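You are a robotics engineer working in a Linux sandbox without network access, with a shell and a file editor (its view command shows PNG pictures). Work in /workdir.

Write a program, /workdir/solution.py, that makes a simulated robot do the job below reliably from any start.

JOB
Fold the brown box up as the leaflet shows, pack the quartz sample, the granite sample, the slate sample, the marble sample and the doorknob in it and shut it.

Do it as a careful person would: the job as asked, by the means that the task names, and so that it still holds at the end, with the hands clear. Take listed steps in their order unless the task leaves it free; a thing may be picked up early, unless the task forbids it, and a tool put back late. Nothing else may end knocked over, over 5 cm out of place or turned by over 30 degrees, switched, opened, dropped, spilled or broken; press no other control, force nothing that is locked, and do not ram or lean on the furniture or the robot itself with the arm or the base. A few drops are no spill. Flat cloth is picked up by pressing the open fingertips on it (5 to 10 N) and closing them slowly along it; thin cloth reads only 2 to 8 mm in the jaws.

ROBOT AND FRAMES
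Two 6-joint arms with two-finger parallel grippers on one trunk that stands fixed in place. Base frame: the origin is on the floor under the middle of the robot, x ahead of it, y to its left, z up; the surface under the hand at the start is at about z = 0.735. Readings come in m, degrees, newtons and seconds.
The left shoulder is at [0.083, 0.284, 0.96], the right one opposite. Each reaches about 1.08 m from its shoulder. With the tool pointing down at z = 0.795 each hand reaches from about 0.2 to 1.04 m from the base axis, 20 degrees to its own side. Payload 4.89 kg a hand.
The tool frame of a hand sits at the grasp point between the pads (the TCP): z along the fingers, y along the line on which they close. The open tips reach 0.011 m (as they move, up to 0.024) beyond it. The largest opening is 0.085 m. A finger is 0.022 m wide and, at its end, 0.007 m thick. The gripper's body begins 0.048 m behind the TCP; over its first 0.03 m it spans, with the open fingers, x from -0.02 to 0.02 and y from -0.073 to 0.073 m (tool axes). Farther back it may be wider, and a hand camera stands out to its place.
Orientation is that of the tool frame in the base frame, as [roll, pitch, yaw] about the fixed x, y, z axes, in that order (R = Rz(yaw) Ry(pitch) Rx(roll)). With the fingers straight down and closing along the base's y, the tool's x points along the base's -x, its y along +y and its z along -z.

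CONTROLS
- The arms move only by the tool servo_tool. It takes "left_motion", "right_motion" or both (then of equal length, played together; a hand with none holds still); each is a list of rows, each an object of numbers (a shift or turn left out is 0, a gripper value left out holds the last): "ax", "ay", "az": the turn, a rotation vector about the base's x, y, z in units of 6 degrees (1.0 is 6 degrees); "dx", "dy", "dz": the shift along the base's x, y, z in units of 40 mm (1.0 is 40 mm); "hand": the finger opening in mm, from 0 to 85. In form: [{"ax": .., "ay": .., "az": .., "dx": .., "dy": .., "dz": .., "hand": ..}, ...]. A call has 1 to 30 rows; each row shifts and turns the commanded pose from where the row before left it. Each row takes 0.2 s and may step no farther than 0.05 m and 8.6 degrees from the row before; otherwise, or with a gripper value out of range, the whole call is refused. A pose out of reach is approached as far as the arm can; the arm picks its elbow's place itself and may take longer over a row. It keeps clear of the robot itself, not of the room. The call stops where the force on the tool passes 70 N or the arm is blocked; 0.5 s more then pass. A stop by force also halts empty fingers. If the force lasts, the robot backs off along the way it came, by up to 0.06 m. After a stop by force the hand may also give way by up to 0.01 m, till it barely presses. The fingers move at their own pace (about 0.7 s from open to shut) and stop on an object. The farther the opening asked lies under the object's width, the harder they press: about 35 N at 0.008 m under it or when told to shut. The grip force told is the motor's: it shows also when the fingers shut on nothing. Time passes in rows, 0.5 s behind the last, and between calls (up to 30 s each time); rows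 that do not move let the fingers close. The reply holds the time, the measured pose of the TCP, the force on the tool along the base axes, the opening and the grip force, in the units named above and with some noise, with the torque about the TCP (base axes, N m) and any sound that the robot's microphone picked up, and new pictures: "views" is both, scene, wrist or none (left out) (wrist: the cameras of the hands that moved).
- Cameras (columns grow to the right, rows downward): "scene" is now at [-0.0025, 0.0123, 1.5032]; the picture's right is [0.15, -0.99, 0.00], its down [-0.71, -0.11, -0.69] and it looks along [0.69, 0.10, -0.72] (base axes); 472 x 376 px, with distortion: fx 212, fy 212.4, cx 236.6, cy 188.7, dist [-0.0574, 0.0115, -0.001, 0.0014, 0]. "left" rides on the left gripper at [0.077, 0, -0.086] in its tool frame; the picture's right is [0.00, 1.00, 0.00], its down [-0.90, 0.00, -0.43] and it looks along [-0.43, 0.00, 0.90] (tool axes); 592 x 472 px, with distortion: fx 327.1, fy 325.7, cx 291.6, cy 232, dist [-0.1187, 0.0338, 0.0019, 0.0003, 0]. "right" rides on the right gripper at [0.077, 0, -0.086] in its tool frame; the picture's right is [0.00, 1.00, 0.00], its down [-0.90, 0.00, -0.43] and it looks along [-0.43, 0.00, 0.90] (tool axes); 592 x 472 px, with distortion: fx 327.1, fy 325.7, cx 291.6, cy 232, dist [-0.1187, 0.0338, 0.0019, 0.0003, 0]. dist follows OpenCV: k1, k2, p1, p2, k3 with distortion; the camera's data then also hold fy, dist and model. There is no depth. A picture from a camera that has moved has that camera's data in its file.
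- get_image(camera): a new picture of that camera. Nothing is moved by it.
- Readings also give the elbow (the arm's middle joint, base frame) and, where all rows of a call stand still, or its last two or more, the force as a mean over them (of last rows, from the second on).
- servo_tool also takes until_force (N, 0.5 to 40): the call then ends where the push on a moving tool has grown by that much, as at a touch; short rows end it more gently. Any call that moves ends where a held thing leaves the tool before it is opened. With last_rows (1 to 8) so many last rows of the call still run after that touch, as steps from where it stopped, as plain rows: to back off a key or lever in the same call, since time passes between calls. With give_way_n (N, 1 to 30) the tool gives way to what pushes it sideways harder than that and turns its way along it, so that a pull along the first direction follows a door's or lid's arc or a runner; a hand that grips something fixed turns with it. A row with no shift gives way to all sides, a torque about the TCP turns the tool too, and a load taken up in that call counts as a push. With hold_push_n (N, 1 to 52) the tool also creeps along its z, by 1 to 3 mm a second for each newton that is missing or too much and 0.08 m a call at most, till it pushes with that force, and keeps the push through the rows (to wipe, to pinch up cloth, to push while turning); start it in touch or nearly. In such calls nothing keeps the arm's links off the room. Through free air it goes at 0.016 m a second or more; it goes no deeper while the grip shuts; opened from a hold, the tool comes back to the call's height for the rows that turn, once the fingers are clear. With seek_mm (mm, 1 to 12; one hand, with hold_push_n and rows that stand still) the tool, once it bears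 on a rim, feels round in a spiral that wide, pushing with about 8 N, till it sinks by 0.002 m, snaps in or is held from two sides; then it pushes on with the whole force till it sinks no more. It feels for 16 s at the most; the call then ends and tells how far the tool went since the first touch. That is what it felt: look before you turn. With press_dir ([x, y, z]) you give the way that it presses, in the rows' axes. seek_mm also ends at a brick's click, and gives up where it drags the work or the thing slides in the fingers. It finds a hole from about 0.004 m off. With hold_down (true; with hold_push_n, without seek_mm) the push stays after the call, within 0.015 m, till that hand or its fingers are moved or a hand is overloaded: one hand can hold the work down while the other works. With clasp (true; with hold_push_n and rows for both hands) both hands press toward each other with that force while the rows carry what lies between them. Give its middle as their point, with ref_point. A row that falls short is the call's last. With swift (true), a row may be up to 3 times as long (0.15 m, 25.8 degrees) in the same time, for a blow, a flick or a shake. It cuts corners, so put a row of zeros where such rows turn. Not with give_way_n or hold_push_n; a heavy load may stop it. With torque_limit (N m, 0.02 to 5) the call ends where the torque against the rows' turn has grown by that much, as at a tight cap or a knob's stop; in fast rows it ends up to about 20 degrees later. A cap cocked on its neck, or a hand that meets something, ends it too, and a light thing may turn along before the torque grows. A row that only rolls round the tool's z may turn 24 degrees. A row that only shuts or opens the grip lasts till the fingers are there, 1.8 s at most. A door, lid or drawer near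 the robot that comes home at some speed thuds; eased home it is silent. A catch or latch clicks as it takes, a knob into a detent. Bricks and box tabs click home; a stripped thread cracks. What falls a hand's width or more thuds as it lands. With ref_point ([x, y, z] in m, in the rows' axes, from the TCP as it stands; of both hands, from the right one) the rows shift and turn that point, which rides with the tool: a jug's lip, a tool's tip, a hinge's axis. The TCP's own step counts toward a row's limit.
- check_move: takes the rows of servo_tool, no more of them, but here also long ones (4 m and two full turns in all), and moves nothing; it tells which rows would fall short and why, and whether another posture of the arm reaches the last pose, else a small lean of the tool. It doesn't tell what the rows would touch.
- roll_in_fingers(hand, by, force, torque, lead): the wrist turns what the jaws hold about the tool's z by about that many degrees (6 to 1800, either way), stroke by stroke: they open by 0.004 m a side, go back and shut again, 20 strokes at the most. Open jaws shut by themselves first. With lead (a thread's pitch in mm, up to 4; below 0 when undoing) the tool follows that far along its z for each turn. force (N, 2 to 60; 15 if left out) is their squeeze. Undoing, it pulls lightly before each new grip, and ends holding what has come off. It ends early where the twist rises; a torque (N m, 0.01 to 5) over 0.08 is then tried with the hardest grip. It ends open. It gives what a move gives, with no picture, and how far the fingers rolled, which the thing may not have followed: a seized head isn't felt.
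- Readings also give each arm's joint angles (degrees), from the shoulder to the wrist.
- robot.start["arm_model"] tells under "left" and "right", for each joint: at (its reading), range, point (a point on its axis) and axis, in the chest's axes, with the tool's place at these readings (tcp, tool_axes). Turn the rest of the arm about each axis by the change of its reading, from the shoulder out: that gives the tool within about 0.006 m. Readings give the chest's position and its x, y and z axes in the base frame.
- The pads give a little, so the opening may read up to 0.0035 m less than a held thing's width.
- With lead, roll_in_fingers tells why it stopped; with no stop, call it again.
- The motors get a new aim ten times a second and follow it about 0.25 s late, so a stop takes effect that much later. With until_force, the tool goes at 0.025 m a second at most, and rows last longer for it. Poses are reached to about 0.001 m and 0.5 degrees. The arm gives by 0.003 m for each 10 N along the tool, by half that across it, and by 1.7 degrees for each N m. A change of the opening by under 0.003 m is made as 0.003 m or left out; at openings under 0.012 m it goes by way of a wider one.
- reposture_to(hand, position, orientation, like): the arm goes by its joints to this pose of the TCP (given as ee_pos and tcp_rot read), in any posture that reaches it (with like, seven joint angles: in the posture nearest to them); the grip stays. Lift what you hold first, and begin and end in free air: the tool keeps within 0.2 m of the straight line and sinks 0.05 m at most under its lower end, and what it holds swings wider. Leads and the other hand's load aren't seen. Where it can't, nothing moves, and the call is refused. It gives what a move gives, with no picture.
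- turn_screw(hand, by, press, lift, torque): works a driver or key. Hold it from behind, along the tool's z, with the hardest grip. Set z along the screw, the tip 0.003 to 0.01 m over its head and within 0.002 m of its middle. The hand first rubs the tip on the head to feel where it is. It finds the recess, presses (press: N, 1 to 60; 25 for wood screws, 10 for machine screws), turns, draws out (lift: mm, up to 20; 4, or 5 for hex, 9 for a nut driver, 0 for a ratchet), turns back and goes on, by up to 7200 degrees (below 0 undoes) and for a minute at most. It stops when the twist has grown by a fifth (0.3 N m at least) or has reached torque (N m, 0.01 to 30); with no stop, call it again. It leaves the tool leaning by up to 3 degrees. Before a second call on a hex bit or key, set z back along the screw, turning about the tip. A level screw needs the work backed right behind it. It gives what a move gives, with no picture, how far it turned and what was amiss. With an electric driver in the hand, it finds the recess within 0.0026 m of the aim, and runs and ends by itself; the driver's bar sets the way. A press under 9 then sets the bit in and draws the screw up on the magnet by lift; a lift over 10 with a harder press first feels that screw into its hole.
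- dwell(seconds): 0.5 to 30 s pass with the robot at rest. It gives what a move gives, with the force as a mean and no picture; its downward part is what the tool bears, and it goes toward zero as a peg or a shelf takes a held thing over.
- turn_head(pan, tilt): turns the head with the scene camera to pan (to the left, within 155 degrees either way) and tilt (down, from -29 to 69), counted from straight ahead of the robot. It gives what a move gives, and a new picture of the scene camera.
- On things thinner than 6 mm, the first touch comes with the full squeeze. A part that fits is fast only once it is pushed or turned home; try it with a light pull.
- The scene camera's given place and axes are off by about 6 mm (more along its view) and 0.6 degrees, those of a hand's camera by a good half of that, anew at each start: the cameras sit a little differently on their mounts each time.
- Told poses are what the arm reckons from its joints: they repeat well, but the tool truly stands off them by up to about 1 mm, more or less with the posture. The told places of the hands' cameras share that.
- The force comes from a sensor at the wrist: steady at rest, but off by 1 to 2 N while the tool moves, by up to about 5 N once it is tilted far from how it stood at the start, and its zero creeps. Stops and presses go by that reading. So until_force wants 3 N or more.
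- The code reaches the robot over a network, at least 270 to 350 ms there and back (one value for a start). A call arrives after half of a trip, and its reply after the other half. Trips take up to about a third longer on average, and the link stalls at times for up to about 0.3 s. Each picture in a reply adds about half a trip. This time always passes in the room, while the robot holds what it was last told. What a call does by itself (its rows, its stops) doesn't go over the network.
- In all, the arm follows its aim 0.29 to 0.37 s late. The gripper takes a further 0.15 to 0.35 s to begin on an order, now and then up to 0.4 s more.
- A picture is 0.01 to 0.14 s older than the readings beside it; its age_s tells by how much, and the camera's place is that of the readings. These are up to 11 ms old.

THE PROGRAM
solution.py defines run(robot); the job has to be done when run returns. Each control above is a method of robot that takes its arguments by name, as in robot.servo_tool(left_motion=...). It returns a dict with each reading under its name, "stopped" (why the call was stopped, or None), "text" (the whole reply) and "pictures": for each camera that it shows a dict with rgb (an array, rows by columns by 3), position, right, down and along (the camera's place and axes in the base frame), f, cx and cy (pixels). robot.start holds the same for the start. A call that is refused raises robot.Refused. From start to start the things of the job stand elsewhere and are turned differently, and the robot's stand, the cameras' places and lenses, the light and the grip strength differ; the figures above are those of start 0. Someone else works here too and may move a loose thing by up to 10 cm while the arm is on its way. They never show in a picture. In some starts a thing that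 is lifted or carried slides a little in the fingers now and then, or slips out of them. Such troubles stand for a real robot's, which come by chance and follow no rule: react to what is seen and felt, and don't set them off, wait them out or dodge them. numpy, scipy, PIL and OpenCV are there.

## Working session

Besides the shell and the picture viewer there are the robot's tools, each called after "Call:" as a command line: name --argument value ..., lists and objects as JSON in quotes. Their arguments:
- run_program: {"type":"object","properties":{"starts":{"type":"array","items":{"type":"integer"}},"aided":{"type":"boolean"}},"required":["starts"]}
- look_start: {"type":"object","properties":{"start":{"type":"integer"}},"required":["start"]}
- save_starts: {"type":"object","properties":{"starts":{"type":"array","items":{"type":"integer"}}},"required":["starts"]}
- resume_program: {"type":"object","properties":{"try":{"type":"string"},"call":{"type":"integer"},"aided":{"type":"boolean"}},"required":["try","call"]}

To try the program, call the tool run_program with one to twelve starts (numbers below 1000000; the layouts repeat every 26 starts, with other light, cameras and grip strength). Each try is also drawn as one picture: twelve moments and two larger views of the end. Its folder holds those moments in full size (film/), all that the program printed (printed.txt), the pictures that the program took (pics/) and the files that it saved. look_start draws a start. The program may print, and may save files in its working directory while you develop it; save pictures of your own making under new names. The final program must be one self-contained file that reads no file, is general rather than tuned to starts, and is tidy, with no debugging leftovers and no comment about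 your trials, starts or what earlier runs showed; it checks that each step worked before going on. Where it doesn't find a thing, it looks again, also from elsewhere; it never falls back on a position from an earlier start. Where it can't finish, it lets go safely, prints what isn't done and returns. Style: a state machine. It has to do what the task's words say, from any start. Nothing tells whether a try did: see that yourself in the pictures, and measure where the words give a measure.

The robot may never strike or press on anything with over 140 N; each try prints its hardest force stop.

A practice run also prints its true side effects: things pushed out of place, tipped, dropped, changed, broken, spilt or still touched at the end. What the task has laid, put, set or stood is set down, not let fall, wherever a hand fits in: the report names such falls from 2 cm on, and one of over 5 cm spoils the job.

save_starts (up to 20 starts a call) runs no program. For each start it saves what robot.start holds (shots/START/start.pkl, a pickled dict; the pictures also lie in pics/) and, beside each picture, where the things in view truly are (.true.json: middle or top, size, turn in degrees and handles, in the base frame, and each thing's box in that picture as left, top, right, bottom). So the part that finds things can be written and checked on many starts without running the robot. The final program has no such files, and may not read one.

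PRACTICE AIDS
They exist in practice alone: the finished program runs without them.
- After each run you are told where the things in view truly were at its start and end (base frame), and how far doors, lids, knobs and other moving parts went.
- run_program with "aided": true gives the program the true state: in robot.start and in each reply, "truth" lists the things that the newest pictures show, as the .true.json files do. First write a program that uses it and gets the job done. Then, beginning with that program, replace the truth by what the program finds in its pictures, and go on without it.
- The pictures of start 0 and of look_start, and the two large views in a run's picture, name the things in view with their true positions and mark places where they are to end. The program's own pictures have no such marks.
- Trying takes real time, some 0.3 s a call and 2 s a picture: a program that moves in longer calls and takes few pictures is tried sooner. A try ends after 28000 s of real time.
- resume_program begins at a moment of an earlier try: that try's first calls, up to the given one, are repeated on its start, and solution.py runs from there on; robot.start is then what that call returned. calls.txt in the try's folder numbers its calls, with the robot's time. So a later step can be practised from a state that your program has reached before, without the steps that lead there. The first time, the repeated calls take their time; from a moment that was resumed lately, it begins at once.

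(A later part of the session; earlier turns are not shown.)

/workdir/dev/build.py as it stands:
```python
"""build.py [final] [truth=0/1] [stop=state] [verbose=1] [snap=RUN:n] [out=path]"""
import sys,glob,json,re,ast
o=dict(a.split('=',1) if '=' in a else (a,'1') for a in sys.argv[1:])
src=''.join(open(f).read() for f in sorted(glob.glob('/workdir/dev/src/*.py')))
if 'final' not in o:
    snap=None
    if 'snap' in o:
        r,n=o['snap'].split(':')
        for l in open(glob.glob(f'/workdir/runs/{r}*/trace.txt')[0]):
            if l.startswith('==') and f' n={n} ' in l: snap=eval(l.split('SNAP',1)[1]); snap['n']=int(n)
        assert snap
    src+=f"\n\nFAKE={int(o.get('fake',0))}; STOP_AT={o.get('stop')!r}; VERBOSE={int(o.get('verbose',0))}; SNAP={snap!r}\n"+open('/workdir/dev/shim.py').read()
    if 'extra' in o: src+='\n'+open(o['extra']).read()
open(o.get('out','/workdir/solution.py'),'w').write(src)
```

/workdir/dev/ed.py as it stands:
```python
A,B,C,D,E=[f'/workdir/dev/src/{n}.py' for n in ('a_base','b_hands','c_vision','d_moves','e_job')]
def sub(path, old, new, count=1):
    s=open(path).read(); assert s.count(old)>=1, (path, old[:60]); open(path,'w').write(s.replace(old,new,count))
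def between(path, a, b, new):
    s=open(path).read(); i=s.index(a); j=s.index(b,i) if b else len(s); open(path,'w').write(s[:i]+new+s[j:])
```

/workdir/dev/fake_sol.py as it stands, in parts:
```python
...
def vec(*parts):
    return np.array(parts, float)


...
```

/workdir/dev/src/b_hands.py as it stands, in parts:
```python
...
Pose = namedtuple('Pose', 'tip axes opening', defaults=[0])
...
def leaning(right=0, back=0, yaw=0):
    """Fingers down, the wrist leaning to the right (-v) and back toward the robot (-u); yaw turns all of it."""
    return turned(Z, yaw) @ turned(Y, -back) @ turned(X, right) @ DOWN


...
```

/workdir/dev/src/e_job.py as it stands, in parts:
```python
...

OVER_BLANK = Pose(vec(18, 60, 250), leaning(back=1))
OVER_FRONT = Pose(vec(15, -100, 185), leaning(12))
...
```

```bash
cd /workdir/dev; python3 - <<'E'
from ed import *
sub(E,"OVER_BLANK = Pose(vec(18, 60, 250), leaning(back=1))","OVER_BLANK = Pose(vec(18, 60, 250), leaning(back=1), 85)")
E
cat > ps.sh <<'E'
#!/bin/bash
# compact pull story
for r in "$@"; do echo "== $r"; grep -E "free_blank|cloth_on|PRINT" /workdir/runs/$r/trace.txt | grep -v SNAP | sed -e 's/free_blank //; s/servo //; s/stops so far.*//; s/  */ /g; s/\[ /[/g' | cut -c1-${W:-150}; done
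E
cd ..; python3 dev/fake.py 5 17 22 2>&1 | tail -4; python3 dev/build.py stop=calibrate
```

```text
17 edge 600.0 y 67 calls 289 pics 41 BAD {} tight {}
The box is folded, packed and shut.
END t656 n1002  {'place_blank': 5, 'free_blank': 3}
22 edge 600.0 y 121 calls 289 pics 41 BAD {} tight {}
```

Call:
run_program --starts '[5,6,10,17,22,24]' --aided true

```text
start 5: the program ran to its end; ended at 226 s after 89 calls; force stops 0; side effects: none; picture: runs/046_start5/film.png
truly, at the start (base frame, m): brown box middle [0.794, 0.19, 0.738], turned -8.0 degrees; quartz sample middle [0.72, -0.141, 0.753], turned -90.0 degrees; brown box inside top [0.794, 0.192, 0.74], turned -8.0 degrees; granite sample middle [0.72, -0.073, 0.753], turned -90.0 degrees; slate sample middle [0.806, -0.141, 0.753], turned -90.0 degrees; marble sample middle [0.806, -0.073, 0.753], turned -90.0 degrees; doorknob middle [0.882, -0.107, 0.754], turned -90.0 degrees; brown box left side middle [0.694, 0.205, 0.737], turned to 0.1 degrees (shut 90.0, open 0.0); brown box left front ear middle [0.679, 0.099, 0.737], turned to 0.1 degrees (shut 90.0, open 0.0); brown box left back ear middle [0.71, 0.309, 0.737], turned to -0.0 degrees (shut 90.0, open 0.0); blue swatch board middle [0.8, -0.107, 0.739], turned -90.0 degrees; brown box front wall middle [0.779, 0.086, 0.738], turned to -0.1 degrees (shut 90.0, open 0.0); brown box wall top middle [0.775, 0.059, 0.738], turned to -0.0 degrees (shut 90.0, open 0.0); brown box inner wall middle [0.771, 0.032, 0.738], turned to -0.0 degrees (shut 90.0, open 0.0); brown box back wall middle [0.809, 0.295, 0.738], turned to -0.2 degrees (shut 90.0, open 0.0); brown box left lid wing middle [0.734, 0.411, 0.737], turned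 to 0.0 degrees (shut 90.0, open 0.0)
truly, at the end (base frame, m): brown box middle [0.651, 0.174, 0.737], turned -2.0 degrees; quartz sample middle [0.72, -0.141, 0.753], turned -90.0 degrees; brown box inside top [0.651, 0.175, 0.738], turned -2.0 degrees; granite sample middle [0.72, -0.073, 0.753], turned -90.0 degrees; slate sample middle [0.806, -0.141, 0.753], turned -90.0 degrees; marble sample middle [0.806, -0.073, 0.753], turned -90.0 degrees; doorknob middle [0.882, -0.107, 0.754], turned -90.0 degrees; blue swatch board middle [0.8, -0.107, 0.739], turned -90.0 degrees; brown box back wall middle [0.656, 0.279, 0.737], turned to -0.0 degrees (shut 90.0, open 0.0); brown box inner wall middle [0.645, 0.014, 0.737], turned to 0.0 degrees (shut 90.0, open 0.0); brown box right back ear middle [0.756, 0.275, 0.737], turned to 0.0 degrees (shut 90.0, open 0.0); brown box right side middle [0.752, 0.17, 0.737], turned to 0.0 degrees (shut 90.0, open 0.0); brown box left back ear middle [0.555, 0.283, 0.737], turned to 0.1 degrees (shut 90.0, open 0.0); brown box wall top middle [0.646, 0.041, 0.737], turned to 0.1 degrees (shut 90.0, open 0.0); brown box left side middle [0.551, 0.178, 0.737], turned to 0.5 degrees (shut 90.0, open 0.0); brown box lid middle [0.66, 0.38, 0.736], turned to 0.0 degrees (shut 90.0, open 0.0)
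truly, parts that move: brown box left side turns from 90 (shut) to 0 (open) degrees: 0.1 at the start, 0.1 to 0.5 on the way, 0.5 at the end; brown box left front ear turns from 90 (shut) to 0 (open) degrees: 0.1 at the start, 0.1 to 0.1 on the way, 0.1 at the end; brown box left back ear turns from 90 (shut) to 0 (open) degrees: -0 at the start, -0 to 0.1 on the way, 0.1 at the end; brown box front wall turns from 90 (shut) to 0 (open) degrees: -0.1 at the start, -0.1 to 0.1 on the way, -0 at the end; brown box wall top turns from 90 (shut) to 0 (open) degrees: -0 at the start, -0 to 0.1 on the way, 0.1 at the end; brown box inner wall turns from 90 (shut) to 0 (open) degrees: -0 at the start, -0 to -0 on the way, 0 at the end; brown box back wall turns from 90 (shut) to 0 (open) degrees: -0.2 at the start, -0.5 to 0.7 on the way, -0 at the end; brown box left lid wing turns from 90 (shut) to 0 (open) degrees: 0 at the start, 0 to 0 on the way, 0 at the end
Trouble while trying to free_blank: out of reach
Trouble while trying to free_blank: stopped in row 3 (left hand): the arm was blocked (forearm on the other arm); the commanded pose is now the measured one
END t225 n89  {'place_blank': 7, 'free_blank': 5}

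start 6: the program ran to its end; ended at 167 s after 76 calls; force stops 0; side effects: none; picture: runs/046_start6/film.png
truly, at the start (base frame, m): brown box middle [0.751, 0.173, 0.738], turned -10.0 degrees; quartz sample middle [0.665, -0.141, 0.753], turned -92.0 degrees; brown box inside top [0.752, 0.174, 0.739], turned -10.0 degrees; granite sample middle [0.668, -0.073, 0.753], turned -92.0 degrees; slate sample middle [0.751, -0.145, 0.753], turned -92.0 degrees; marble sample middle [0.754, -0.077, 0.753], turned -92.0 degrees; doorknob middle [0.829, -0.114, 0.754], turned -92.0 degrees; brown box left back ear middle [0.67, 0.293, 0.737], turned to -0.0 degrees (shut 90.0, open 0.0); brown box left lid wing middle [0.698, 0.394, 0.737], turned to -0.0 degrees (shut 90.0, open 0.0); brown box back wall middle [0.769, 0.277, 0.738], turned to -0.1 degrees (shut 90.0, open 0.0); brown box lid middle [0.787, 0.376, 0.738], turned to -0.1 degrees (shut 90.0, open 0.0); brown box left side middle [0.652, 0.19, 0.737], turned to 0.1 degrees (shut 90.0, open 0.0); blue swatch board middle [0.747, -0.111, 0.739], turned -92.0 degrees; brown box lid flap middle [0.803, 0.47, 0.737], turned to -0.0 degrees (shut 90.0, open 0.0); brown box right back ear middle [0.868, 0.259, 0.739], turned to 0.8 degrees (shut 90.0, open 0.0); brown box right lid wing middle [0.876, 0.363, 0.738], turned to 0.0 degrees (shut 90.0, open 0.0)
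truly, at the end (base frame, m): brown box middle [0.601, 0.175, 0.737], turned 1.0 degrees; quartz sample middle [0.665, -0.141, 0.753], turned -92.0 degrees; brown box inside top [0.601, 0.177, 0.738], turned 1.0 degrees; granite sample middle [0.668, -0.073, 0.753], turned -92.0 degrees; slate sample middle [0.751, -0.145, 0.753], turned -92.0 degrees; marble sample middle [0.754, -0.077, 0.753], turned -92.0 degrees; doorknob middle [0.829, -0.114, 0.754], turned -92.0 degrees; blue swatch board middle [0.747, -0.111, 0.739], turned -92.0 degrees; brown box back wall middle [0.599, 0.281, 0.737], turned to -0.0 degrees (shut 90.0, open 0.0); brown box inner wall middle [0.603, 0.015, 0.737], turned to -0.0 degrees (shut 90.0, open 0.0); brown box right back ear middle [0.699, 0.282, 0.737], turned to 1.1 degrees (shut 90.0, open 0.0); brown box right side middle [0.701, 0.177, 0.737], turned to 1.1 degrees (shut 90.0, open 0.0); brown box wall top middle [0.603, 0.042, 0.737], turned to 0.1 degrees (shut 90.0, open 0.0); brown box left back ear middle [0.499, 0.279, 0.737], turned to 0.0 degrees (shut 90.0, open 0.0); brown box left side middle [0.5, 0.173, 0.737], turned to 1.1 degrees (shut 90.0, open 0.0); brown box lid middle [0.597, 0.381, 0.736], turned to 0.0 degrees (shut 90.0, open 0.0)
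truly, parts that move: brown box left back ear turns from 90 (shut) to 0 (open) degrees: -0 at the start, -0 to -0 on the way, 0 at the end; brown box left lid wing turns from 90 (shut) to 0 (open) degrees: -0 at the start, -0.1 to -0 on the way, 0 at the end; brown box back wall turns from 90 (shut) to 0 (open) degrees: -0.1 at the start, -0.1 to 1 on the way, -0 at the end; brown box lid turns from 90 (shut) to 0 (open) degrees: -0.1 at the start, -0.3 to 0.6 on the way, 0 at the end; brown box left side turns from 90 (shut) to 0 (open) degrees: 0.1 at the start, 0.1 to 1.3 on the way, 1.1 at the end; brown box lid flap turns from 90 (shut) to 0 (open) degrees: -0 at the start, -0 to 0.1 on the way, 0 at the end; brown box right back ear turns from 90 (shut) to 0 (open) degrees: 0.8 at the start, 0.8 to 3.1 on the way, 1.1 at the end; brown box right lid wing turns from 90 (shut) to 0 (open) degrees: 0 at the start, -0.3 to 1.3 on the way, 1.3 at the end
END t166 n76  {'place_blank': 6, 'free_blank': 3}

start 10: the program ran to its end; ended at 418 s after 172 calls; force stops 0; side effects: none; picture: runs/046_start10/film.png
truly, at the start (base frame, m): brown box middle [0.869, 0.236, 0.738], turned -5.0 degrees; quartz sample middle [0.77, -0.091, 0.753], turned -90.0 degrees; brown box inside top [0.869, 0.237, 0.74], turned -5.0 degrees; granite sample middle [0.77, -0.023, 0.753], turned -90.0 degrees; slate sample middle [0.856, -0.091, 0.753], turned -90.0 degrees; marble sample middle [0.856, -0.023, 0.753], turned -90.0 degrees; doorknob middle [0.932, -0.057, 0.754], turned -90.0 degrees; brown box left side middle [0.768, 0.245, 0.737], turned to 0.2 degrees (shut 90.0, open 0.0); brown box left back ear middle [0.779, 0.35, 0.738],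 turned to -0.0 degrees (shut 90.0, open 0.0); brown box left front ear middle [0.759, 0.138, 0.737], turned to 0.5 degrees (shut 90.0, open 0.0); brown box left lid wing middle [0.798, 0.453, 0.737], turned to 0.0 degrees (shut 90.0, open 0.0); brown box back wall middle [0.879, 0.341, 0.739], turned to -0.7 degrees (shut 90.0, open 0.0); brown box front wall middle [0.859, 0.13, 0.738], turned to 0.3 degrees (shut 90.0, open 0.0); brown box wall top middle [0.856, 0.103, 0.737], turned to 0.0 degrees (shut 90.0, open 0.0); brown box inner wall middle [0.854, 0.076, 0.737], turned to 0.0 degrees (shut 90.0, open 0.0); blue swatch board middle [0.85, -0.057, 0.739], turned -90.0 degrees
truly, at the end (base frame, m): brown box middle [0.864, 0.289, 0.738], turned 3.0 degrees; quartz sample middle [0.77, -0.091, 0.753], turned -90.0 degrees; brown box inside top [0.864, 0.291, 0.739], turned 3.0 degrees; granite sample middle [0.77, -0.023, 0.753], turned -90.0 degrees; slate sample middle [0.856, -0.091, 0.753], turned -90.0 degrees; marble sample middle [0.856, -0.023, 0.753], turned -90.0 degrees; doorknob middle [0.932, -0.057, 0.754], turned -90.0 degrees; blue swatch board middle [0.85, -0.057, 0.739], turned -90.0 degrees; brown box back wall middle [0.859, 0.395, 0.738], turned to -0.6 degrees (shut 90.0, open 0.0); brown box right back ear middle [0.96, 0.399, 0.74], turned to 0.3 degrees (shut 90.0, open 0.0); brown box right side middle [0.965, 0.294, 0.739], turned to 1.6 degrees (shut 90.0, open 0.0); brown box left back ear middle [0.759, 0.39, 0.74], turned to 0.0 degrees (shut 90.0, open 0.0); brown box left side middle [0.764, 0.285, 0.739], turned to 5.5 degrees (shut 90.0, open 0.0); brown box lid middle [0.855, 0.495, 0.737], turned to -0.1 degrees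 (shut 90.0, open 0.0); small blue t-shirt middle [1.066, 0.376, 0.758], its own corners (two of the hem, then the upper outer ends) [[0.983, 0.383, 0.737], [1.043, 0.311, 0.736], [1.157, 0.309, 0.737], [1.042, 0.485, 0.738]], the middle of its top edge [1.174, 0.418, 0.746], 26% lying open; brown box right lid wing middle [0.945, 0.503, 0.738], turned to 1.2 degrees (shut 90.0, open 0.0)
truly, parts that move: brown box left side turns from 90 (shut) to 0 (open) degrees: 0.2 at the start, 0.2 to 18.5 on the way, 5.5 at the end; brown box left back ear turns from 90 (shut) to 0 (open) degrees: -0 at the start, -0 to 0.1 on the way, 0 at the end; brown box left front ear turns from 90 (shut) to 0 (open) degrees: 0.5 at the start, 0.4 to 1.2 on the way, 0.9 at the end; brown box left lid wing turns from 90 (shut) to 0 (open) degrees: 0 at the start, 0 to 1.4 on the way, 1.3 at the end; brown box back wall turns from 90 (shut) to 0 (open) degrees: -0.7 at the start, -2.7 to 4.5 on the way, -0.6 at the end; brown box front wall turns from 90 (shut) to 0 (open) degrees: 0.3 at the start, 0.2 to 0.8 on the way, 0.3 at the end; brown box wall top turns from 90 (shut) to 0 (open) degrees: 0 at the start, 0 to 1.3 on the way, 1 at the end; brown box inner wall turns from 90 (shut) to 0 (open) degrees: 0 at the start, 0 to 0.2 on the way, 0.2 at the end
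Trouble while trying to free_blank: stopped in row 3 (left hand): the arm was blocked (forearm on the other arm); the commanded pose is now the measured one
Trouble while trying to free_blank: stopped in row 3 (left hand): the arm was blocked (forearm on the other arm); the commanded pose is now the measured one
Trouble while trying to free_blank: stopped in row 3 (left hand): the arm was blocked (forearm on the other arm); the commanded pose is now the measured one
Trouble while trying to free_blank: stopped in row 3 (left hand): the arm was blocked (forearm on the other arm); the commanded pose is now the measured one
Trouble while trying to free_blank: stopped in row 3 (left hand): the arm was blocked (forearm on the other arm); the commanded pose is now the measured one
Trouble while trying to free_blank: out of reach
Could not free_blank: it does not come right.
Not done: free_blank; place_blank; calibrate; fold_far_side; fold_near_side; fold_front_ears; square_sides; raise_front; roll_front; lock_front; shift_box; fold_back_ears; raise_back; hold_lid; fold_wings; fold_flap; free_lid; pack; swing_lid; shut_lid; slide_back.
END t418 n172 ns=6 {'place_blank': 11, 'free_blank': 11}

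start 17: the program ran to its end; ended at 271 s after 108 calls; force stops 0; side effects: none; picture: runs/046_start17/film.png
truly, at the start (base frame, m): brown box middle [0.777, 0.189, 0.738], turned -19.0 degrees; quartz sample middle [0.718, -0.161, 0.753], turned -86.0 degrees; brown box inside top [0.778, 0.191, 0.739], turned -19.0 degrees; granite sample middle [0.713, -0.093, 0.753], turned -86.0 degrees; slate sample middle [0.804, -0.155, 0.753], turned -86.0 degrees; marble sample middle [0.799, -0.088, 0.753], turned -86.0 degrees; doorknob middle [0.877, -0.116, 0.754], turned -86.0 degrees; brown box left side middle [0.682, 0.222, 0.737], turned to 0.1 degrees (shut 90.0, open 0.0); brown box left front ear middle [0.647, 0.12, 0.737], turned to 0.1 degrees (shut 90.0, open 0.0); brown box left back ear middle [0.717, 0.321, 0.737], turned to -0.0 degrees (shut 90.0, open 0.0); blue swatch board middle [0.795, -0.122, 0.739], turned -86.0 degrees; brown box front wall middle [0.743, 0.089, 0.737], turned to -0.0 degrees (shut 90.0, open 0.0); brown box back wall middle [0.812, 0.289, 0.738], turned to 0.0 degrees (shut 90.0, open 0.0); brown box wall top middle [0.734, 0.063, 0.737], turned to -0.0 degrees (shut 90.0, open 0.0); brown box inner wall middle [0.725, 0.038, 0.737], turned to -0.0 degrees (shut 90.0, open 0.0); brown box left lid wing middle [0.76, 0.417, 0.737], turned to -0.0 degrees (shut 90.0, open 0.0)
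truly, at the end (base frame, m): brown box middle [0.645, 0.159, 0.737], turned -1.0 degrees; quartz sample middle [0.718, -0.161, 0.753], turned -86.0 degrees; brown box inside top [0.645, 0.161, 0.738], turned -1.0 degrees; granite sample middle [0.713, -0.093, 0.753], turned -86.0 degrees; slate sample middle [0.804, -0.155, 0.753], turned -86.0 degrees; marble sample middle [0.799, -0.088, 0.753], turned -86.0 degrees; doorknob middle [0.877, -0.116, 0.754], turned -86.0 degrees; blue swatch board middle [0.795, -0.122, 0.739], turned -86.0 degrees; brown box back wall middle [0.647, 0.265, 0.736], turned to -0.0 degrees (shut 90.0, open 0.0); brown box inner wall middle [0.643, -0.001, 0.737], turned to 0.0 degrees (shut 90.0, open 0.0); brown box right back ear middle [0.747, 0.263, 0.737], turned to 1.1 degrees (shut 90.0, open 0.0); brown box right side middle [0.746, 0.157, 0.737], turned to 0.0 degrees (shut 90.0, open 0.0); brown box wall top middle [0.643, 0.026, 0.737], turned to 0.2 degrees (shut 90.0, open 0.0); brown box left back ear middle [0.546, 0.266, 0.737], turned to 0.0 degrees (shut 90.0, open 0.0); brown box left side middle [0.545, 0.16, 0.737], turned to 0.4 degrees (shut 90.0, open 0.0); brown box lid middle [0.648, 0.365, 0.736], turned to 0.0 degrees (shut 90.0, open 0.0)
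truly, parts that move: brown box left side turns from 90 (shut) to 0 (open) degrees: 0.1 at the start, 0.1 to 0.4 on the way, 0.4 at the end; brown box left front ear turns from 90 (shut) to 0 (open) degrees: 0.1 at the start, 0.1 to 0.2 on the way, 0.2 at the end; brown box left back ear turns from 90 (shut) to 0 (open) degrees: -0 at the start, -0 to -0 on the way, 0 at the end; brown box front wall turns from 90 (shut) to 0 (open) degrees: -0 at the start, -0 to -0 on the way, -0 at the end; brown box back wall turns from 90 (shut) to 0 (open) degrees: 0 at the start, -0.2 to 1.8 on the way, -0 at the end; brown box wall top turns from 90 (shut) to 0 (open) degrees: -0 at the start, -0 to 0.2 on the way, 0.2 at the end; brown box inner wall turns from 90 (shut) to 0 (open) degrees: -0 at the start, -0 to -0 on the way, 0 at the end; brown box left lid wing turns from 90 (shut) to 0 (open) degrees: -0 at the start, -0 to 0.1 on the way, 0.1 at the end
END t270 n108  {'place_blank': 8, 'free_blank': 5}

start 22: the program ran to its end; ended at 436 s after 200 calls; force stops 0; side effects: pressed on the robot itself with the arm or base; picture: runs/046_start22/film.png
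truly, at the start (base frame, m): brown box middle [0.815, 0.239, 0.738], turned -11.0 degrees; quartz sample middle [0.715, -0.111, 0.753], turned -84.0 degrees; brown box inside top [0.816, 0.241, 0.74], turned -11.0 degrees; granite sample middle [0.708, -0.044, 0.753], turned -84.0 degrees; slate sample middle [0.801, -0.102, 0.753], turned -84.0 degrees; marble sample middle [0.794, -0.034, 0.753], turned -84.0 degrees; doorknob middle [0.873, -0.06, 0.754], turned -84.0 degrees; brown box left side middle [0.717, 0.259, 0.737], turned to 0.2 degrees (shut 90.0, open 0.0); brown box left back ear middle [0.737, 0.362, 0.739], turned to -0.0 degrees (shut 90.0, open 0.0); brown box left front ear middle [0.696, 0.154, 0.737], turned to 0.6 degrees (shut 90.0, open 0.0); brown box left lid wing middle [0.768, 0.462, 0.737], turned to -0.0 degrees (shut 90.0, open 0.0); brown box back wall middle [0.836, 0.343, 0.739], turned to -0.9 degrees (shut 90.0, open 0.0); brown box front wall middle [0.795, 0.135, 0.737], turned to 0.4 degrees (shut 90.0, open 0.0); brown box lid middle [0.856, 0.442, 0.738], turned to -0.3 degrees (shut 90.0, open 0.0); brown box wall top middle [0.789, 0.109, 0.737], turned to 0.1 degrees (shut 90.0, open 0.0); brown box inner wall middle [0.784, 0.082, 0.737], turned to 0.1 degrees (shut 90.0, open 0.0)
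truly, at the end (base frame, m): brown box middle [0.751, 0.257, 0.737], turned -8.0 degrees; quartz sample middle [0.715, -0.111, 0.753], turned -84.0 degrees; brown box inside top [0.751, 0.259, 0.738], turned -8.0 degrees; granite sample middle [0.708, -0.044, 0.753], turned -84.0 degrees; slate sample middle [0.801, -0.102, 0.753], turned -84.0 degrees; marble sample middle [0.794, -0.034, 0.753], turned -84.0 degrees; doorknob middle [0.873, -0.06, 0.754], turned -84.0 degrees; blue swatch board middle [0.791, -0.069, 0.739], turned -84.0 degrees; brown box back wall middle [0.764, 0.362, 0.737], turned to 0.2 degrees (shut 90.0, open 0.0); brown box right back ear middle [0.864, 0.349, 0.74], turned to 2.3 degrees (shut 90.0, open 0.0); brown box right side middle [0.85, 0.244, 0.739], turned to 6.3 degrees (shut 90.0, open 0.0); brown box left back ear middle [0.665, 0.375, 0.737], turned to 0.7 degrees (shut 90.0, open 0.0); brown box left side middle [0.651, 0.271, 0.737], turned to 1.2 degrees (shut 90.0, open 0.0); brown box lid middle [0.778, 0.462, 0.737], turned to -0.2 degrees (shut 90.0, open 0.0); brown box front wall middle [0.737, 0.153, 0.737], turned to 0.1 degrees (shut 90.0, open 0.0); brown box right lid wing middle [0.868, 0.453, 0.737], turned to 0.9 degrees (shut 90.0, open 0.0)
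truly, parts that move: brown box left side turns from 90 (shut) to 0 (open) degrees: 0.2 at the start, 0.2 to 9.9 on the way, 1.2 at the end; brown box left back ear turns from 90 (shut) to 0 (open) degrees: -0 at the start, -0 to 0.9 on the way, 0.7 at the end; brown box left front ear turns from 90 (shut) to 0 (open) degrees: 0.6 at the start, 0.5 to 1.3 on the way, 0.9 at the end; brown box left lid wing turns from 90 (shut) to 0 (open) degrees: -0 at the start, -0 to 1 on the way, 1 at the end; brown box back wall turns from 90 (shut) to 0 (open) degrees: -0.9 at the start, -3.8 to 3 on the way, 0.2 at the end; brown box front wall turns from 90 (shut) to 0 (open) degrees: 0.4 at the start, -0.3 to 2.1 on the way, 0.1 at the end; brown box lid turns from 90 (shut) to 0 (open) degrees: -0.3 at the start, -0.9 to 3 on the way, -0.2 at the end; brown box wall top turns from 90 (shut) to 0 (open) degrees: 0.1 at the start, 0.1 to 0.4 on the way, 0.3 at the end
Trouble while trying to free_blank: out of reach
Trouble while trying to free_blank: out of reach
Trouble while trying to free_blank: stopped in row 3 (left hand): the arm was blocked (forearm on the other arm); the commanded pose is now the measured one
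Trouble while trying to free_blank: stopped in row 3 (left hand): the arm was blocked (forearm on the other arm); the commanded pose is now the measured one
Trouble while trying to free_blank: stopped in row 3 (left hand): the arm was blocked (forearm on the other arm); the commanded pose is now the measured one
Could not free_blank: it does not come right.
Not done: free_blank; place_blank; calibrate; fold_far_side; fold_near_side; fold_front_ears; square_sides; raise_front; roll_front; lock_front; shift_box; fold_back_ears; raise_back; hold_lid; fold_wings; fold_flap; free_lid; pack; swing_lid; shut_lid; slide_back.
END t436 n200 fs=6 {'place_blank': 11, 'free_blank': 11}

start 24: the program ran to its end; ended at 581 s after 228 calls; force stops 1, the hardest at 70 N; side effects: child tee was pushed out of place; picture: runs/046_start24/film.png
truly, at the start (base frame, m): brown box middle [0.698, 0.205, 0.737], turned -31.0 degrees; quartz sample middle [0.647, -0.171, 0.753], turned -82.0 degrees; brown box inside top [0.698, 0.206, 0.738], turned -31.0 degrees; granite sample middle [0.637, -0.104, 0.753], turned -82.0 degrees; slate sample middle [0.732, -0.159, 0.753], turned -82.0 degrees; marble sample middle [0.722, -0.091, 0.753], turned -82.0 degrees; doorknob middle [0.802, -0.114, 0.754], turned -82.0 degrees; brown box left front ear middle [0.556, 0.163, 0.737], turned to 0.0 degrees (shut 90.0, open 0.0); brown box left side middle [0.611, 0.256, 0.737], turned to 0.1 degrees (shut 90.0, open 0.0); blue swatch board middle [0.721, -0.126, 0.739], turned -82.0 degrees; brown box front wall middle [0.644, 0.114, 0.737], turned to -0.0 degrees (shut 90.0, open 0.0); brown box wall top middle [0.63, 0.09, 0.737], turned to 0.0 degrees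 (shut 90.0, open 0.0); brown box inner wall middle [0.616, 0.067, 0.737], turned to 0.0 degrees (shut 90.0, open 0.0); brown box left back ear middle [0.665, 0.346, 0.737], turned to 0.0 degrees (shut 90.0, open 0.0); brown box back wall middle [0.751, 0.296, 0.737], turned to 0.5 degrees (shut 90.0, open 0.0); brown box right front ear middle [0.73, 0.061, 0.737], turned to -0.0 degrees (shut 90.0, open 0.0)
truly, at the end (base frame, m): brown box middle [0.718, 0.242, 0.737], turned -42.0 degrees; quartz sample middle [0.647, -0.171, 0.753], turned -82.0 degrees; brown box inside top [0.719, 0.243, 0.738], turned -42.0 degrees; granite sample middle [0.637, -0.104, 0.753], turned -82.0 degrees; slate sample middle [0.732, -0.159, 0.753], turned -82.0 degrees; marble sample middle [0.722, -0.091, 0.753], turned -82.0 degrees; doorknob middle [0.802, -0.114, 0.754], turned -82.0 degrees; blue swatch board middle [0.721, -0.126, 0.739], turned -82.0 degrees; brown box back wall middle [0.789, 0.321, 0.737], turned to 1.1 degrees (shut 90.0, open 0.0); brown box right side middle [0.793, 0.175, 0.737], turned to 0.2 degrees (shut 90.0, open 0.0); brown box right back ear middle [0.863, 0.253, 0.737], turned to 0.3 degrees (shut 90.0, open 0.0); brown box left side middle [0.643, 0.309, 0.737], turned to 0.9 degrees (shut 90.0, open 0.0); brown box left back ear middle [0.714, 0.388, 0.737], turned to 0.4 degrees (shut 90.0, open 0.0); brown box lid middle [0.856, 0.395, 0.74], turned to 1.1 degrees (shut 90.0, open 0.0); brown box front wall middle [0.647, 0.163, 0.737], turned to 0.5 degrees (shut 90.0, open 0.0); brown box right lid wing middle [0.925, 0.337, 0.74], turned to -0.4 degrees (shut 90.0, open 0.0)
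truly, parts that move: brown box left front ear turns from 90 (shut) to 0 (open) degrees: 0 at the start, 0 to 1.2 on the way, 0.8 at the end; brown box left side turns from 90 (shut) to 0 (open) degrees: 0.1 at the start, 0.1 to 0.9 on the way, 0.9 at the end; brown box front wall turns from 90 (shut) to 0 (open) degrees: -0 at the start, -0 to 0.6 on the way, 0.5 at the end; brown box wall top turns from 90 (shut) to 0 (open) degrees: 0 at the start, 0 to 0.3 on the way, 0.2 at the end; brown box inner wall turns from 90 (shut) to 0 (open) degrees: 0 at the start, 0 to 0 on the way, 0 at the end; brown box left back ear turns from 90 (shut) to 0 (open) degrees: 0 at the start, 0 to 0.6 on the way, 0.4 at the end; brown box back wall turns from 90 (shut) to 0 (open) degrees: 0.5 at the start, -0 to 4.5 on the way, 1.1 at the end; brown box right front ear turns from 90 (shut) to 0 (open) degrees: -0 at the start, -0 to 0.8 on the way, 0.8 at the end
Trouble while trying to free_blank: stopped in row 5 (right hand): the force on the tool passed its limit at 70 N (the readings are from after the stop); the commanded pose is now the measured one
Could not free_blank: it does not come right.
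Not done: free_blank; place_blank; calibrate; fold_far_side; fold_near_side; fold_front_ears; square_sides; raise_front; roll_front; lock_front; shift_box; fold_back_ears; raise_back; hold_lid; fold_wings; fold_flap; free_lid; pack; swing_lid; shut_lid; slide_back.
END t581 n228  {'place_blank': 11, 'free_blank': 11}
```

```bash
cd /workdir; W=135 dev/ps.sh 046_start5 046_start6
```

```text
== 046_start5
 EYES cloth_on_blank ['1 d14 [101.2 194. ] [137.2 205. ]', '-1 d6 [121.5 84.2] [157.5 89. ]'] [] cpu 0.0
#7 t16 L[136.7 204.5 129.7] f[2. -0.8 0.9] w62.3 | fbe=4 b[4.3 -2.1] -0.0
#8 t19 R[-39.6 35.4 9.3] f[-0.5 0.4 2.2] w0.0 | b[4.1 -1.1] 0.3
#9 t21 R[-39.3 35.7 7.9] f[-8. -7.7 43.8] w0.0 | b[4.7 0.4] 0.8
#10 t24 L[137.4 204.9 100.3] f[2.1 -0.8 0.2] w62.3 | fbe=4 b[5. 0.8] 0.7
#11 t29 L[137.9 204.5 7.1] f[2.1 -0.4 2.2] w62.3 | fbe=5 b[5.3 0.7] 0.6 stopped in row 3 (left hand): the force on the tool changed by 
#12 t32 L[138.1 204.5 6. ] f[1.3 -1.7 7.8] w62.7 | fbe=5 b[5.6 0.8] 0.6
#13 t42 L[140.1 204.4 6. ] f[3.5 -1.9 7.4] w6.1g | fbe=5 b[5.8 1. ] 0.5
#14 t43 L[147.7 207.3 7.2] f[1.4 -1.7 3.2] w6.1g | fbe=5 b[5.8 1. ] 0.5
#15 t45 L[155.2 209.9 7.7] f[2.1 -1.2 2.3] w6.1g | fbe=5 b[5.8 1. ] 0.5
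#16 t46 L[163.2 213.2 8.8] f[3. -0.9 0.7] w6.1g | fbe=5 b[5.7 1.1] 0.4
#17 t48 L[172.4 215.3 10.1] f[3.3 -1.2 0.5] w6.1g | fbe=5 b[5.7 1.3] 0.4
#18 t50 L[180.3 217.8 12. ] f[3.6 -1.5 -0.1] w6.1g | fbe=5 b[5.7 1.3] 0.4
#19 t52 L[188.2 221.4 13.5] f[3.8 -1.6 -0.9] w6.1g | fbe=5 b[5.7 1.3] 0.4
#20 t54 L[156.6 215.6 18. ] f[4.5 -0.7 -0.3] w6.1g | fbe=5 b[5.6 1.3] 0.4
#21 t55 L[154.1 214.7 22.6] f[4.6 -0.6 0.3] w60.4 | fbe=5 b[5.7 1.3] 0.3
#22 t58 L[154.2 214.7 108.2] f[3.5 -0.8 -0.7] w60.4 | fbe=5 b[5.7 1.5] 0.4
 EYES cloth_on_blank ['-1 d6 [121.4 84.8] [157.4 89. ]'] [] cpu 0.0
#27 t71 L[9.6 204.6 7.3] f[1.1 -0.5 0. ] w0.0 R[10.3 -104.7 6.9] f[-0.6 0.9 3.5] w0.0 | b[2.6 -2.1] -0.2
#28 t74 L[-22.1 205.5 4. ] f[6.5 -0.5 9.3] w0.0 R[-22.1 -105.4 6.2] f[3.8 0.5 9.6] w0.0 | b[-25.4 -2.2] -0.4
#29 t76 L[2.9 205.3 73.6] f[1.8 -0.6 -0.1] w0.0 | b[2.5 -2.1] -0.3
#30 t78 R[3.8 -104.8 74.9] f[-0.2 0.7 0.7] w0.0 | b[1.9 -2.3] -0.3
 EYES cloth_on_blank ['-1 d6 [121.1 87. ] [157.1 87. ]'] [] cpu 0.0
#34 t87 L[156.9 85.7 129.8] f[2.2 -1. 0.1] w61.9 | fbe=5 b[2.3 -2.6] -0.2
#35 t90 R[-39.2 34.6 8.9] f[-0.2 1.3 1.2] w0.0 | fbe=5 b[2.4 -2.6] -0.3
#36 t92 R[-39.2 34.8 7.7] f[-8.3 -8. 44.2] w0.0 | fbe=4 b[2.7 -2. ] 0.1
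#37 t95 L[157.4 85.7 100.6] f[1.9 -1.1 0.4] w61.9 | b[2.7 -2. ] 0.1
#38 t100 L[157.5 86.4 3.7] f[2.5 -0.5 2.3] w61.9 | b[2.7 -2. ] 0.0
#39 t102 L[157.6 86.2 3.7] f[0.4 -0.7 8.8] w62.7 | b[2.9 -1.9] 0.1
#40 t112 L[159.6 86.7 3.4] f[-0.7 -0.5 8.3] w7.2g | b[3.1 -1.9] 0.2
#41 t114 L[166.6 86.4 5.2] f[2.8 -0.7 1. ] w7.2g | b[3.3 -1.9] 0.2
#42 t115 L[175.6 87.5 7.2] f[3.4 -1. -0.2] w7.2g | b[3.3 -1.9] 0.2 the left forearm leant on something, up to 8 N
#43 t117 L[184. 88.5 10.3] f[3.5 -0.7 -0.2] w7.2g | b[3.3 -1.9] 0.2 the left forearm leant on something, up to 17 N
#44 t118 L[185. 88.5 10.5] f[3.5 -1.1 -0.5] w7.2g | b[3.3 -1.9] 0.2 left hand out of reach, approached as far as the arm can: row 2 (ro
#45 t120 L[185. 88.5 10.5] f[3.6 -0.8 -0.2] w7.2g | b[3.4 -1.9] 0.0 left hand out of reach, approached as far as the arm can: row 1 (ro
#46 t121 L[185. 88.5 10.5] f[3.7 -0.8 -0.6] w7.2g | b[3.4 -1.9] 0.0 left hand out of reach, approached as far as the arm can: row 1 (ro
#47 t122 L[185. 88.5 10.5] f[3.5 -0.9 -0.4] w7.2g | b[3.5 -1.8] -0.0 left hand out of reach, approached as far as the arm can: row 1 (r
PRINT Trouble while trying to free_blank: out of reach
#48 t124 L[185. 88.5 10.5] f[3.6 -0.8 -0.4] w7.2g | b[3.5 -1.8] -0.0 the left forearm leant on something, up to 17 N
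#49 t125 L[184.9 88.4 10.9] f[3.8 -0.9 -0.5] w17.1 | b[3.5 -1.8] -0.0 the left forearm leant on something, up to 19 N
#50 t127 L[184.4 88. 115.7] f[4.2 -1.5 -0.9] w17.1 | b[3.7 -1.8] 0.1 the left forearm leant on something, up to 18 N
 EYES cloth_on_blank ['-1 d48 [81.2 56.6] [117.2 65. ]'] [] cpu 0.0
#55 t139 L[117.4 63.9 130.6] f[2.9 -1.1 -0.1] w62.3 | b[2. -2.3] -0.2
#56 t142 R[-40.1 35.6 9.3] f[-0.2 1.1 0.9] w0.0 | b[2. -2.4] -0.1
#57 t145 R[-40. 35.9 7.7] f[-8. -7.7 43.5] w0.0 | b[2.2 -2.2] -0.3
#58 t147 L[117.3 63.8 100.7] f[2.5 -0.3 -0.1] w62.3 | b[2.1 -1.8] -0.3
#59 t152 L[117.3 64.1 6.6] f[3. -0.2 1.3] w62.3 | b[2.7 -1.6] -0.4 stopped in row 3 (left hand): the force on the tool changed by as mu
#60 t155 L[117.5 64.1 6.2] f[1.2 -1.7 8. ] w62.7 | b[3.1 -1.6] -0.3
#61 t165 L[120. 64.3 6.2] f[0.1 -0.7 7.5] w5.3g | b[3.2 -1.3] -0.5
#62 t167 L[127.7 65.2 6.3] f[2.9 -0.7 2.2] w4.6g | b[3.2 -1.1] -0.5
#63 t169 L[135.5 64.7 6.7] f[2.4 -1.1 1.1] w4.6g | b[3.4 -1.1] -0.5
#64 t170 L[143.5 65. 9.3] f[2.9 -1.4 -0.4] w4.6g | b[3.5 -1.1] -0.6
#65 t172 L[152.2 65.8 10.8] f[2.5 -1.4 0.2] w4.6g | b[3.5 -1.1] -0.6
#66 t174 L[161.2 65.6 14.3] f[2.6 -1.2 -0.7] w4.6g | b[3.5 -1.1] -0.6 the left forearm leant on something, up to 13 N
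#67 t175 L[169.9 66.1 23.5] f[3.1 -1.6 -0.5] w4.6g | b[3.7 -1.2] -0.6 the left forearm leant on something, up to 43 N hardest press of 
#68 t177 L[180.1 66.7 31.8] f[3.7 -1.5 -0.7] w4.6g | b[3.7 -1.2] -0.6 the left forearm leant on something, up to 71 N hardest press of 
PRINT Trouble while trying to free_blank: stopped in row 3 (left hand): the arm was blocked (forearm on the other arm); the commanded p
#69 t179 L[184.3 68. 34.5] f[3. -1.4 -0.3] w4.6g | b[4.1 -1.1] -0.8 the left forearm leant on something, up to 78 N hardest press of ba
#70 t181 L[184.8 67.7 34.4] f[3.3 -1.2 -0.3] w14.4 | b[4.1 -1.1] -0.8 the left forearm leant on something, up to 24 N hardest press of 
#71 t182 L[185. 66.3 108.4] f[4.2 -1.3 -1.1] w14.4 | b[4.1 -1.1] -0.8 the left forearm leant on something, up to 23 N hardest press of 
 EYES cloth_on_blank ['-1 d12 [117.1 35. ] [153.1 53. ]'] [] cpu 0.0
#76 t195 L[9.8 205.5 8.5] f[0.9 -1. -0.3] w0.0 R[9.5 -105. 7.1] f[0.3 1.8 2. ] w0.0 | b[1.6 -2. ] -0.2 hardest press of base, trunk or 
#77 t199 L[-21.6 205.6 3.9] f[6.3 0.1 11. ] w0.0 R[-22.5 -105.4 6.4] f[4.7 -0.6 10.7] w0.0 | b[-26.5 -2.2] -0.5 hardest press of base, 
#78 t200 L[3.4 204.6 74.6] f[1.6 -0.4 -0.4] w0.0 | b[1.4 -2.2] -0.4 hardest press of base, trunk or arm so far: 78 N 
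#79 t202 R[3. -105.2 74.5] f[-0. 1. 0.3] w0.0 | b[0.6 -2.3] -0.6 hardest press of base, trunk or arm so far: 78 N 
 EYES cloth_on_blank [] [] cpu 0.0
 EYES cloth_on_blank [] [] cpu 0.0
PRINT END t225 n89 {'place_blank': 7, 'free_blank': 5}
== 046_start6
 EYES cloth_on_blank ['1 d30 [85.2 212. ] [121.2 225. ]', '-1 d18 [107.6 110.1] [143.6 111. ]'] [[0.966, 0.304, 0.769]] cpu 0.0
#10 t19 L[121.7 224.5 130.7] f[-1.3 -1.6 -0.1] w62.4 | b[1.7 -1.1] 0.4
#11 t22 R[-39.3 35.8 9.3] f[0.9 -1.7 0.7] w0.0 | b[1.7 -0.9] 0.4
#12 t24 R[-39.1 35.9 7.6] f[-6.5 -11. 43.8] w0.0 | b[2.3 -0.7] 0.5
#13 t27 L[120.7 225.7 99.9] f[-2.2 -0.7 -0.4] w62.4 | b[2.4 -0.5] 0.5
#14 t32 L[121.7 225.7 9.5] f[-0.2 -0.8 2. ] w62.4 | b[2.5 -0.1] 0.3 stopped in row 3 (left hand): the force on the tool changed by as m
#15 t34 L[121.7 225.4 8.4] f[-0.3 0.3 7.4] w62.7 | b[2.5 -0.1] 0.3
#16 t40 L[124.9 224.6 6.9] f[2.7 -3.3 8.1] w4.5g | fbe=3 b[3. 0.] 0.7
#17 t41 L[130.7 227.7 7.4] f[-1.9 -1.4 1.5] w4.5g | fbe=3 b[3. 0.1] 0.8
#18 t43 L[139.1 231.1 9.2] f[-2. -1.7 0.1] w3.8 | fbe=3 b[3. 0.1] 0.8
#19 t44 L[147.6 233.6 10. ] f[-2.8 -1.5 0.6] w3.8 | fbe=3 b[2.9 0.2] 0.7
#20 t46 L[155.2 236.4 11.2] f[-2. -1.4 -0.4] w3.8 | fbe=3 b[2.9 0.2] 0.7
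#21 t48 L[163.2 239.1 12.2] f[-2.1 -1.9 -1.2] w3.8 | fbe=3 b[2.9 0.4] 0.7
#22 t49 L[171.3 242.1 14.1] f[-1.9 -1.2 -0.9] w3.8 | fbe=3 b[2.9 0.4] 0.7
#23 t51 L[143.2 236.1 18.1] f[-0.3 -1.1 -1.5] w3.8 | fbe=3 b[2.9 0.4] 0.7
#24 t53 L[140.3 236.3 23.2] f[-1.5 -1.6 -0.7] w60.5 | fbe=3 b[3.1 0.5] 0.6
#25 t55 L[138.6 237.8 108.3] f[-1.5 -0.7 -0.5] w60.5 | b[3. 0.4] 0.7
 EYES cloth_on_blank ['1 d8 [107.5 238. ] [143.5 237. ]', '-1 d18 [107.1 110.8] [143.1 111. ]'] [] cpu 0.0
#31 t67 L[142.9 110.4 130.1] f[-1.4 -0.7 -0.2] w62.4 | b[1. -1.7] 0.6
#32 t70 R[-39.9 35. 8.5] f[0.8 -1.2 1. ] w0.0 | b[1. -1.7] 0.5
#33 t73 R[-39.6 35.2 7.6] f[-6.3 -10. 44.4] w0.0 | b[1.1 -1. ] 0.3
#34 t75 L[142.5 110. 100.3] f[-1.1 -1.1 -0.4] w62.4 | b[1.4 -1. ] 0.4
#35 t80 L[143. 110.7 5.9] f[-2.4 -1.1 3.9] w62.4 | b[1.7 -0.7] 0.3
#36 t82 L[143.2 111.3 5.4] f[-2.4 -0.1 7.5] w63.4 | b[2. -0.7] 0.3
#37 t88 L[145.8 112. 5.5] f[-1.5 2.2 9.4] w7.7g | b[2. -0.5] 0.3
#38 t90 L[151.9 111.2 7. ] f[-2.3 -0. 2.1] w7.7g | b[2.1 -0.5] 0.3
#39 t92 L[161.2 110.6 8. ] f[-1.9 -0.7 0.9] w7.7g | b[2.2 -0.4] 0.2
#40 t93 L[169.7 110.7 9.3] f[-2.5 -1.3 0.2] w7.7g | b[2.1 -0.2] 0.1
#41 t95 L[178.1 110.9 11. ] f[-2.9 -1.2 -0.8] w7.7g | b[2.1 -0.2] 0.1
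#42 t96 L[185.5 111.2 12.3] f[-2.3 -1.3 -0.5] w7.7g | b[2.1 -0.2] 0.1
#43 t98 L[194. 111.4 14. ] f[-3. -1.5 -0.9] w7.7g | b[2.3 -0.2] 0.1
#44 t100 L[202.1 110.8 15.4] f[-2.3 -1.4 -1.4] w7.7g | b[2.3 -0.2] 0.1
#45 t102 L[162.2 119.2 17.9] f[-1. -2. -0.4] w7.7g | b[2.5 -0.2] 0.1
#46 t104 L[158.9 118.5 22.8] f[-2.1 -1.6 -1.1] w60.2 | b[2.5 -0.2] 0.1
#47 t106 L[157.6 116.6 108.8] f[-1.4 -1.8 -1. ] w60.2 | b[2.4 -0. ] 0.1
 EYES cloth_on_blank ['1 d12 [103.2 222. ] [139.2 235. ]', '-1 d2 [122. 118.] [158. 105.]'] [] cpu 0.0
#53 t119 L[10.5 205. 7.1] f[-1.2 -0.1 0.2] w0.0 R[10.8 -104.8 6.6] f[1.1 -0.5 2.9] w0.0 | b[0. -2.] 0.4
#54 t122 L[-21.5 205.3 4.1] f[3.5 0.4 10.1] w0.0 R[-22.8 -105.2 6.1] f[5.2 -3. 8.1] w0.0 | b[-28.8 -1.6] 0.1
#55 t124 L[3.2 205. 73.8] f[-1.6 -0.3 -0.8] w0.0 | b[-1.6 -1.7] -0.1
#56 t126 R[3.9 -105.1 73. ] f[1.1 -1.3 -0.1] w0.0 | b[-1.6 -1.7] -0.1
 EYES cloth_on_blank [] [] cpu 0.0
 EYES cloth_on_blank [] [] cpu 0.0
 EYES cloth_on_blank [] [] cpu 0.0
PRINT END t166 n76 {'place_blank': 6, 'free_blank': 3}
```

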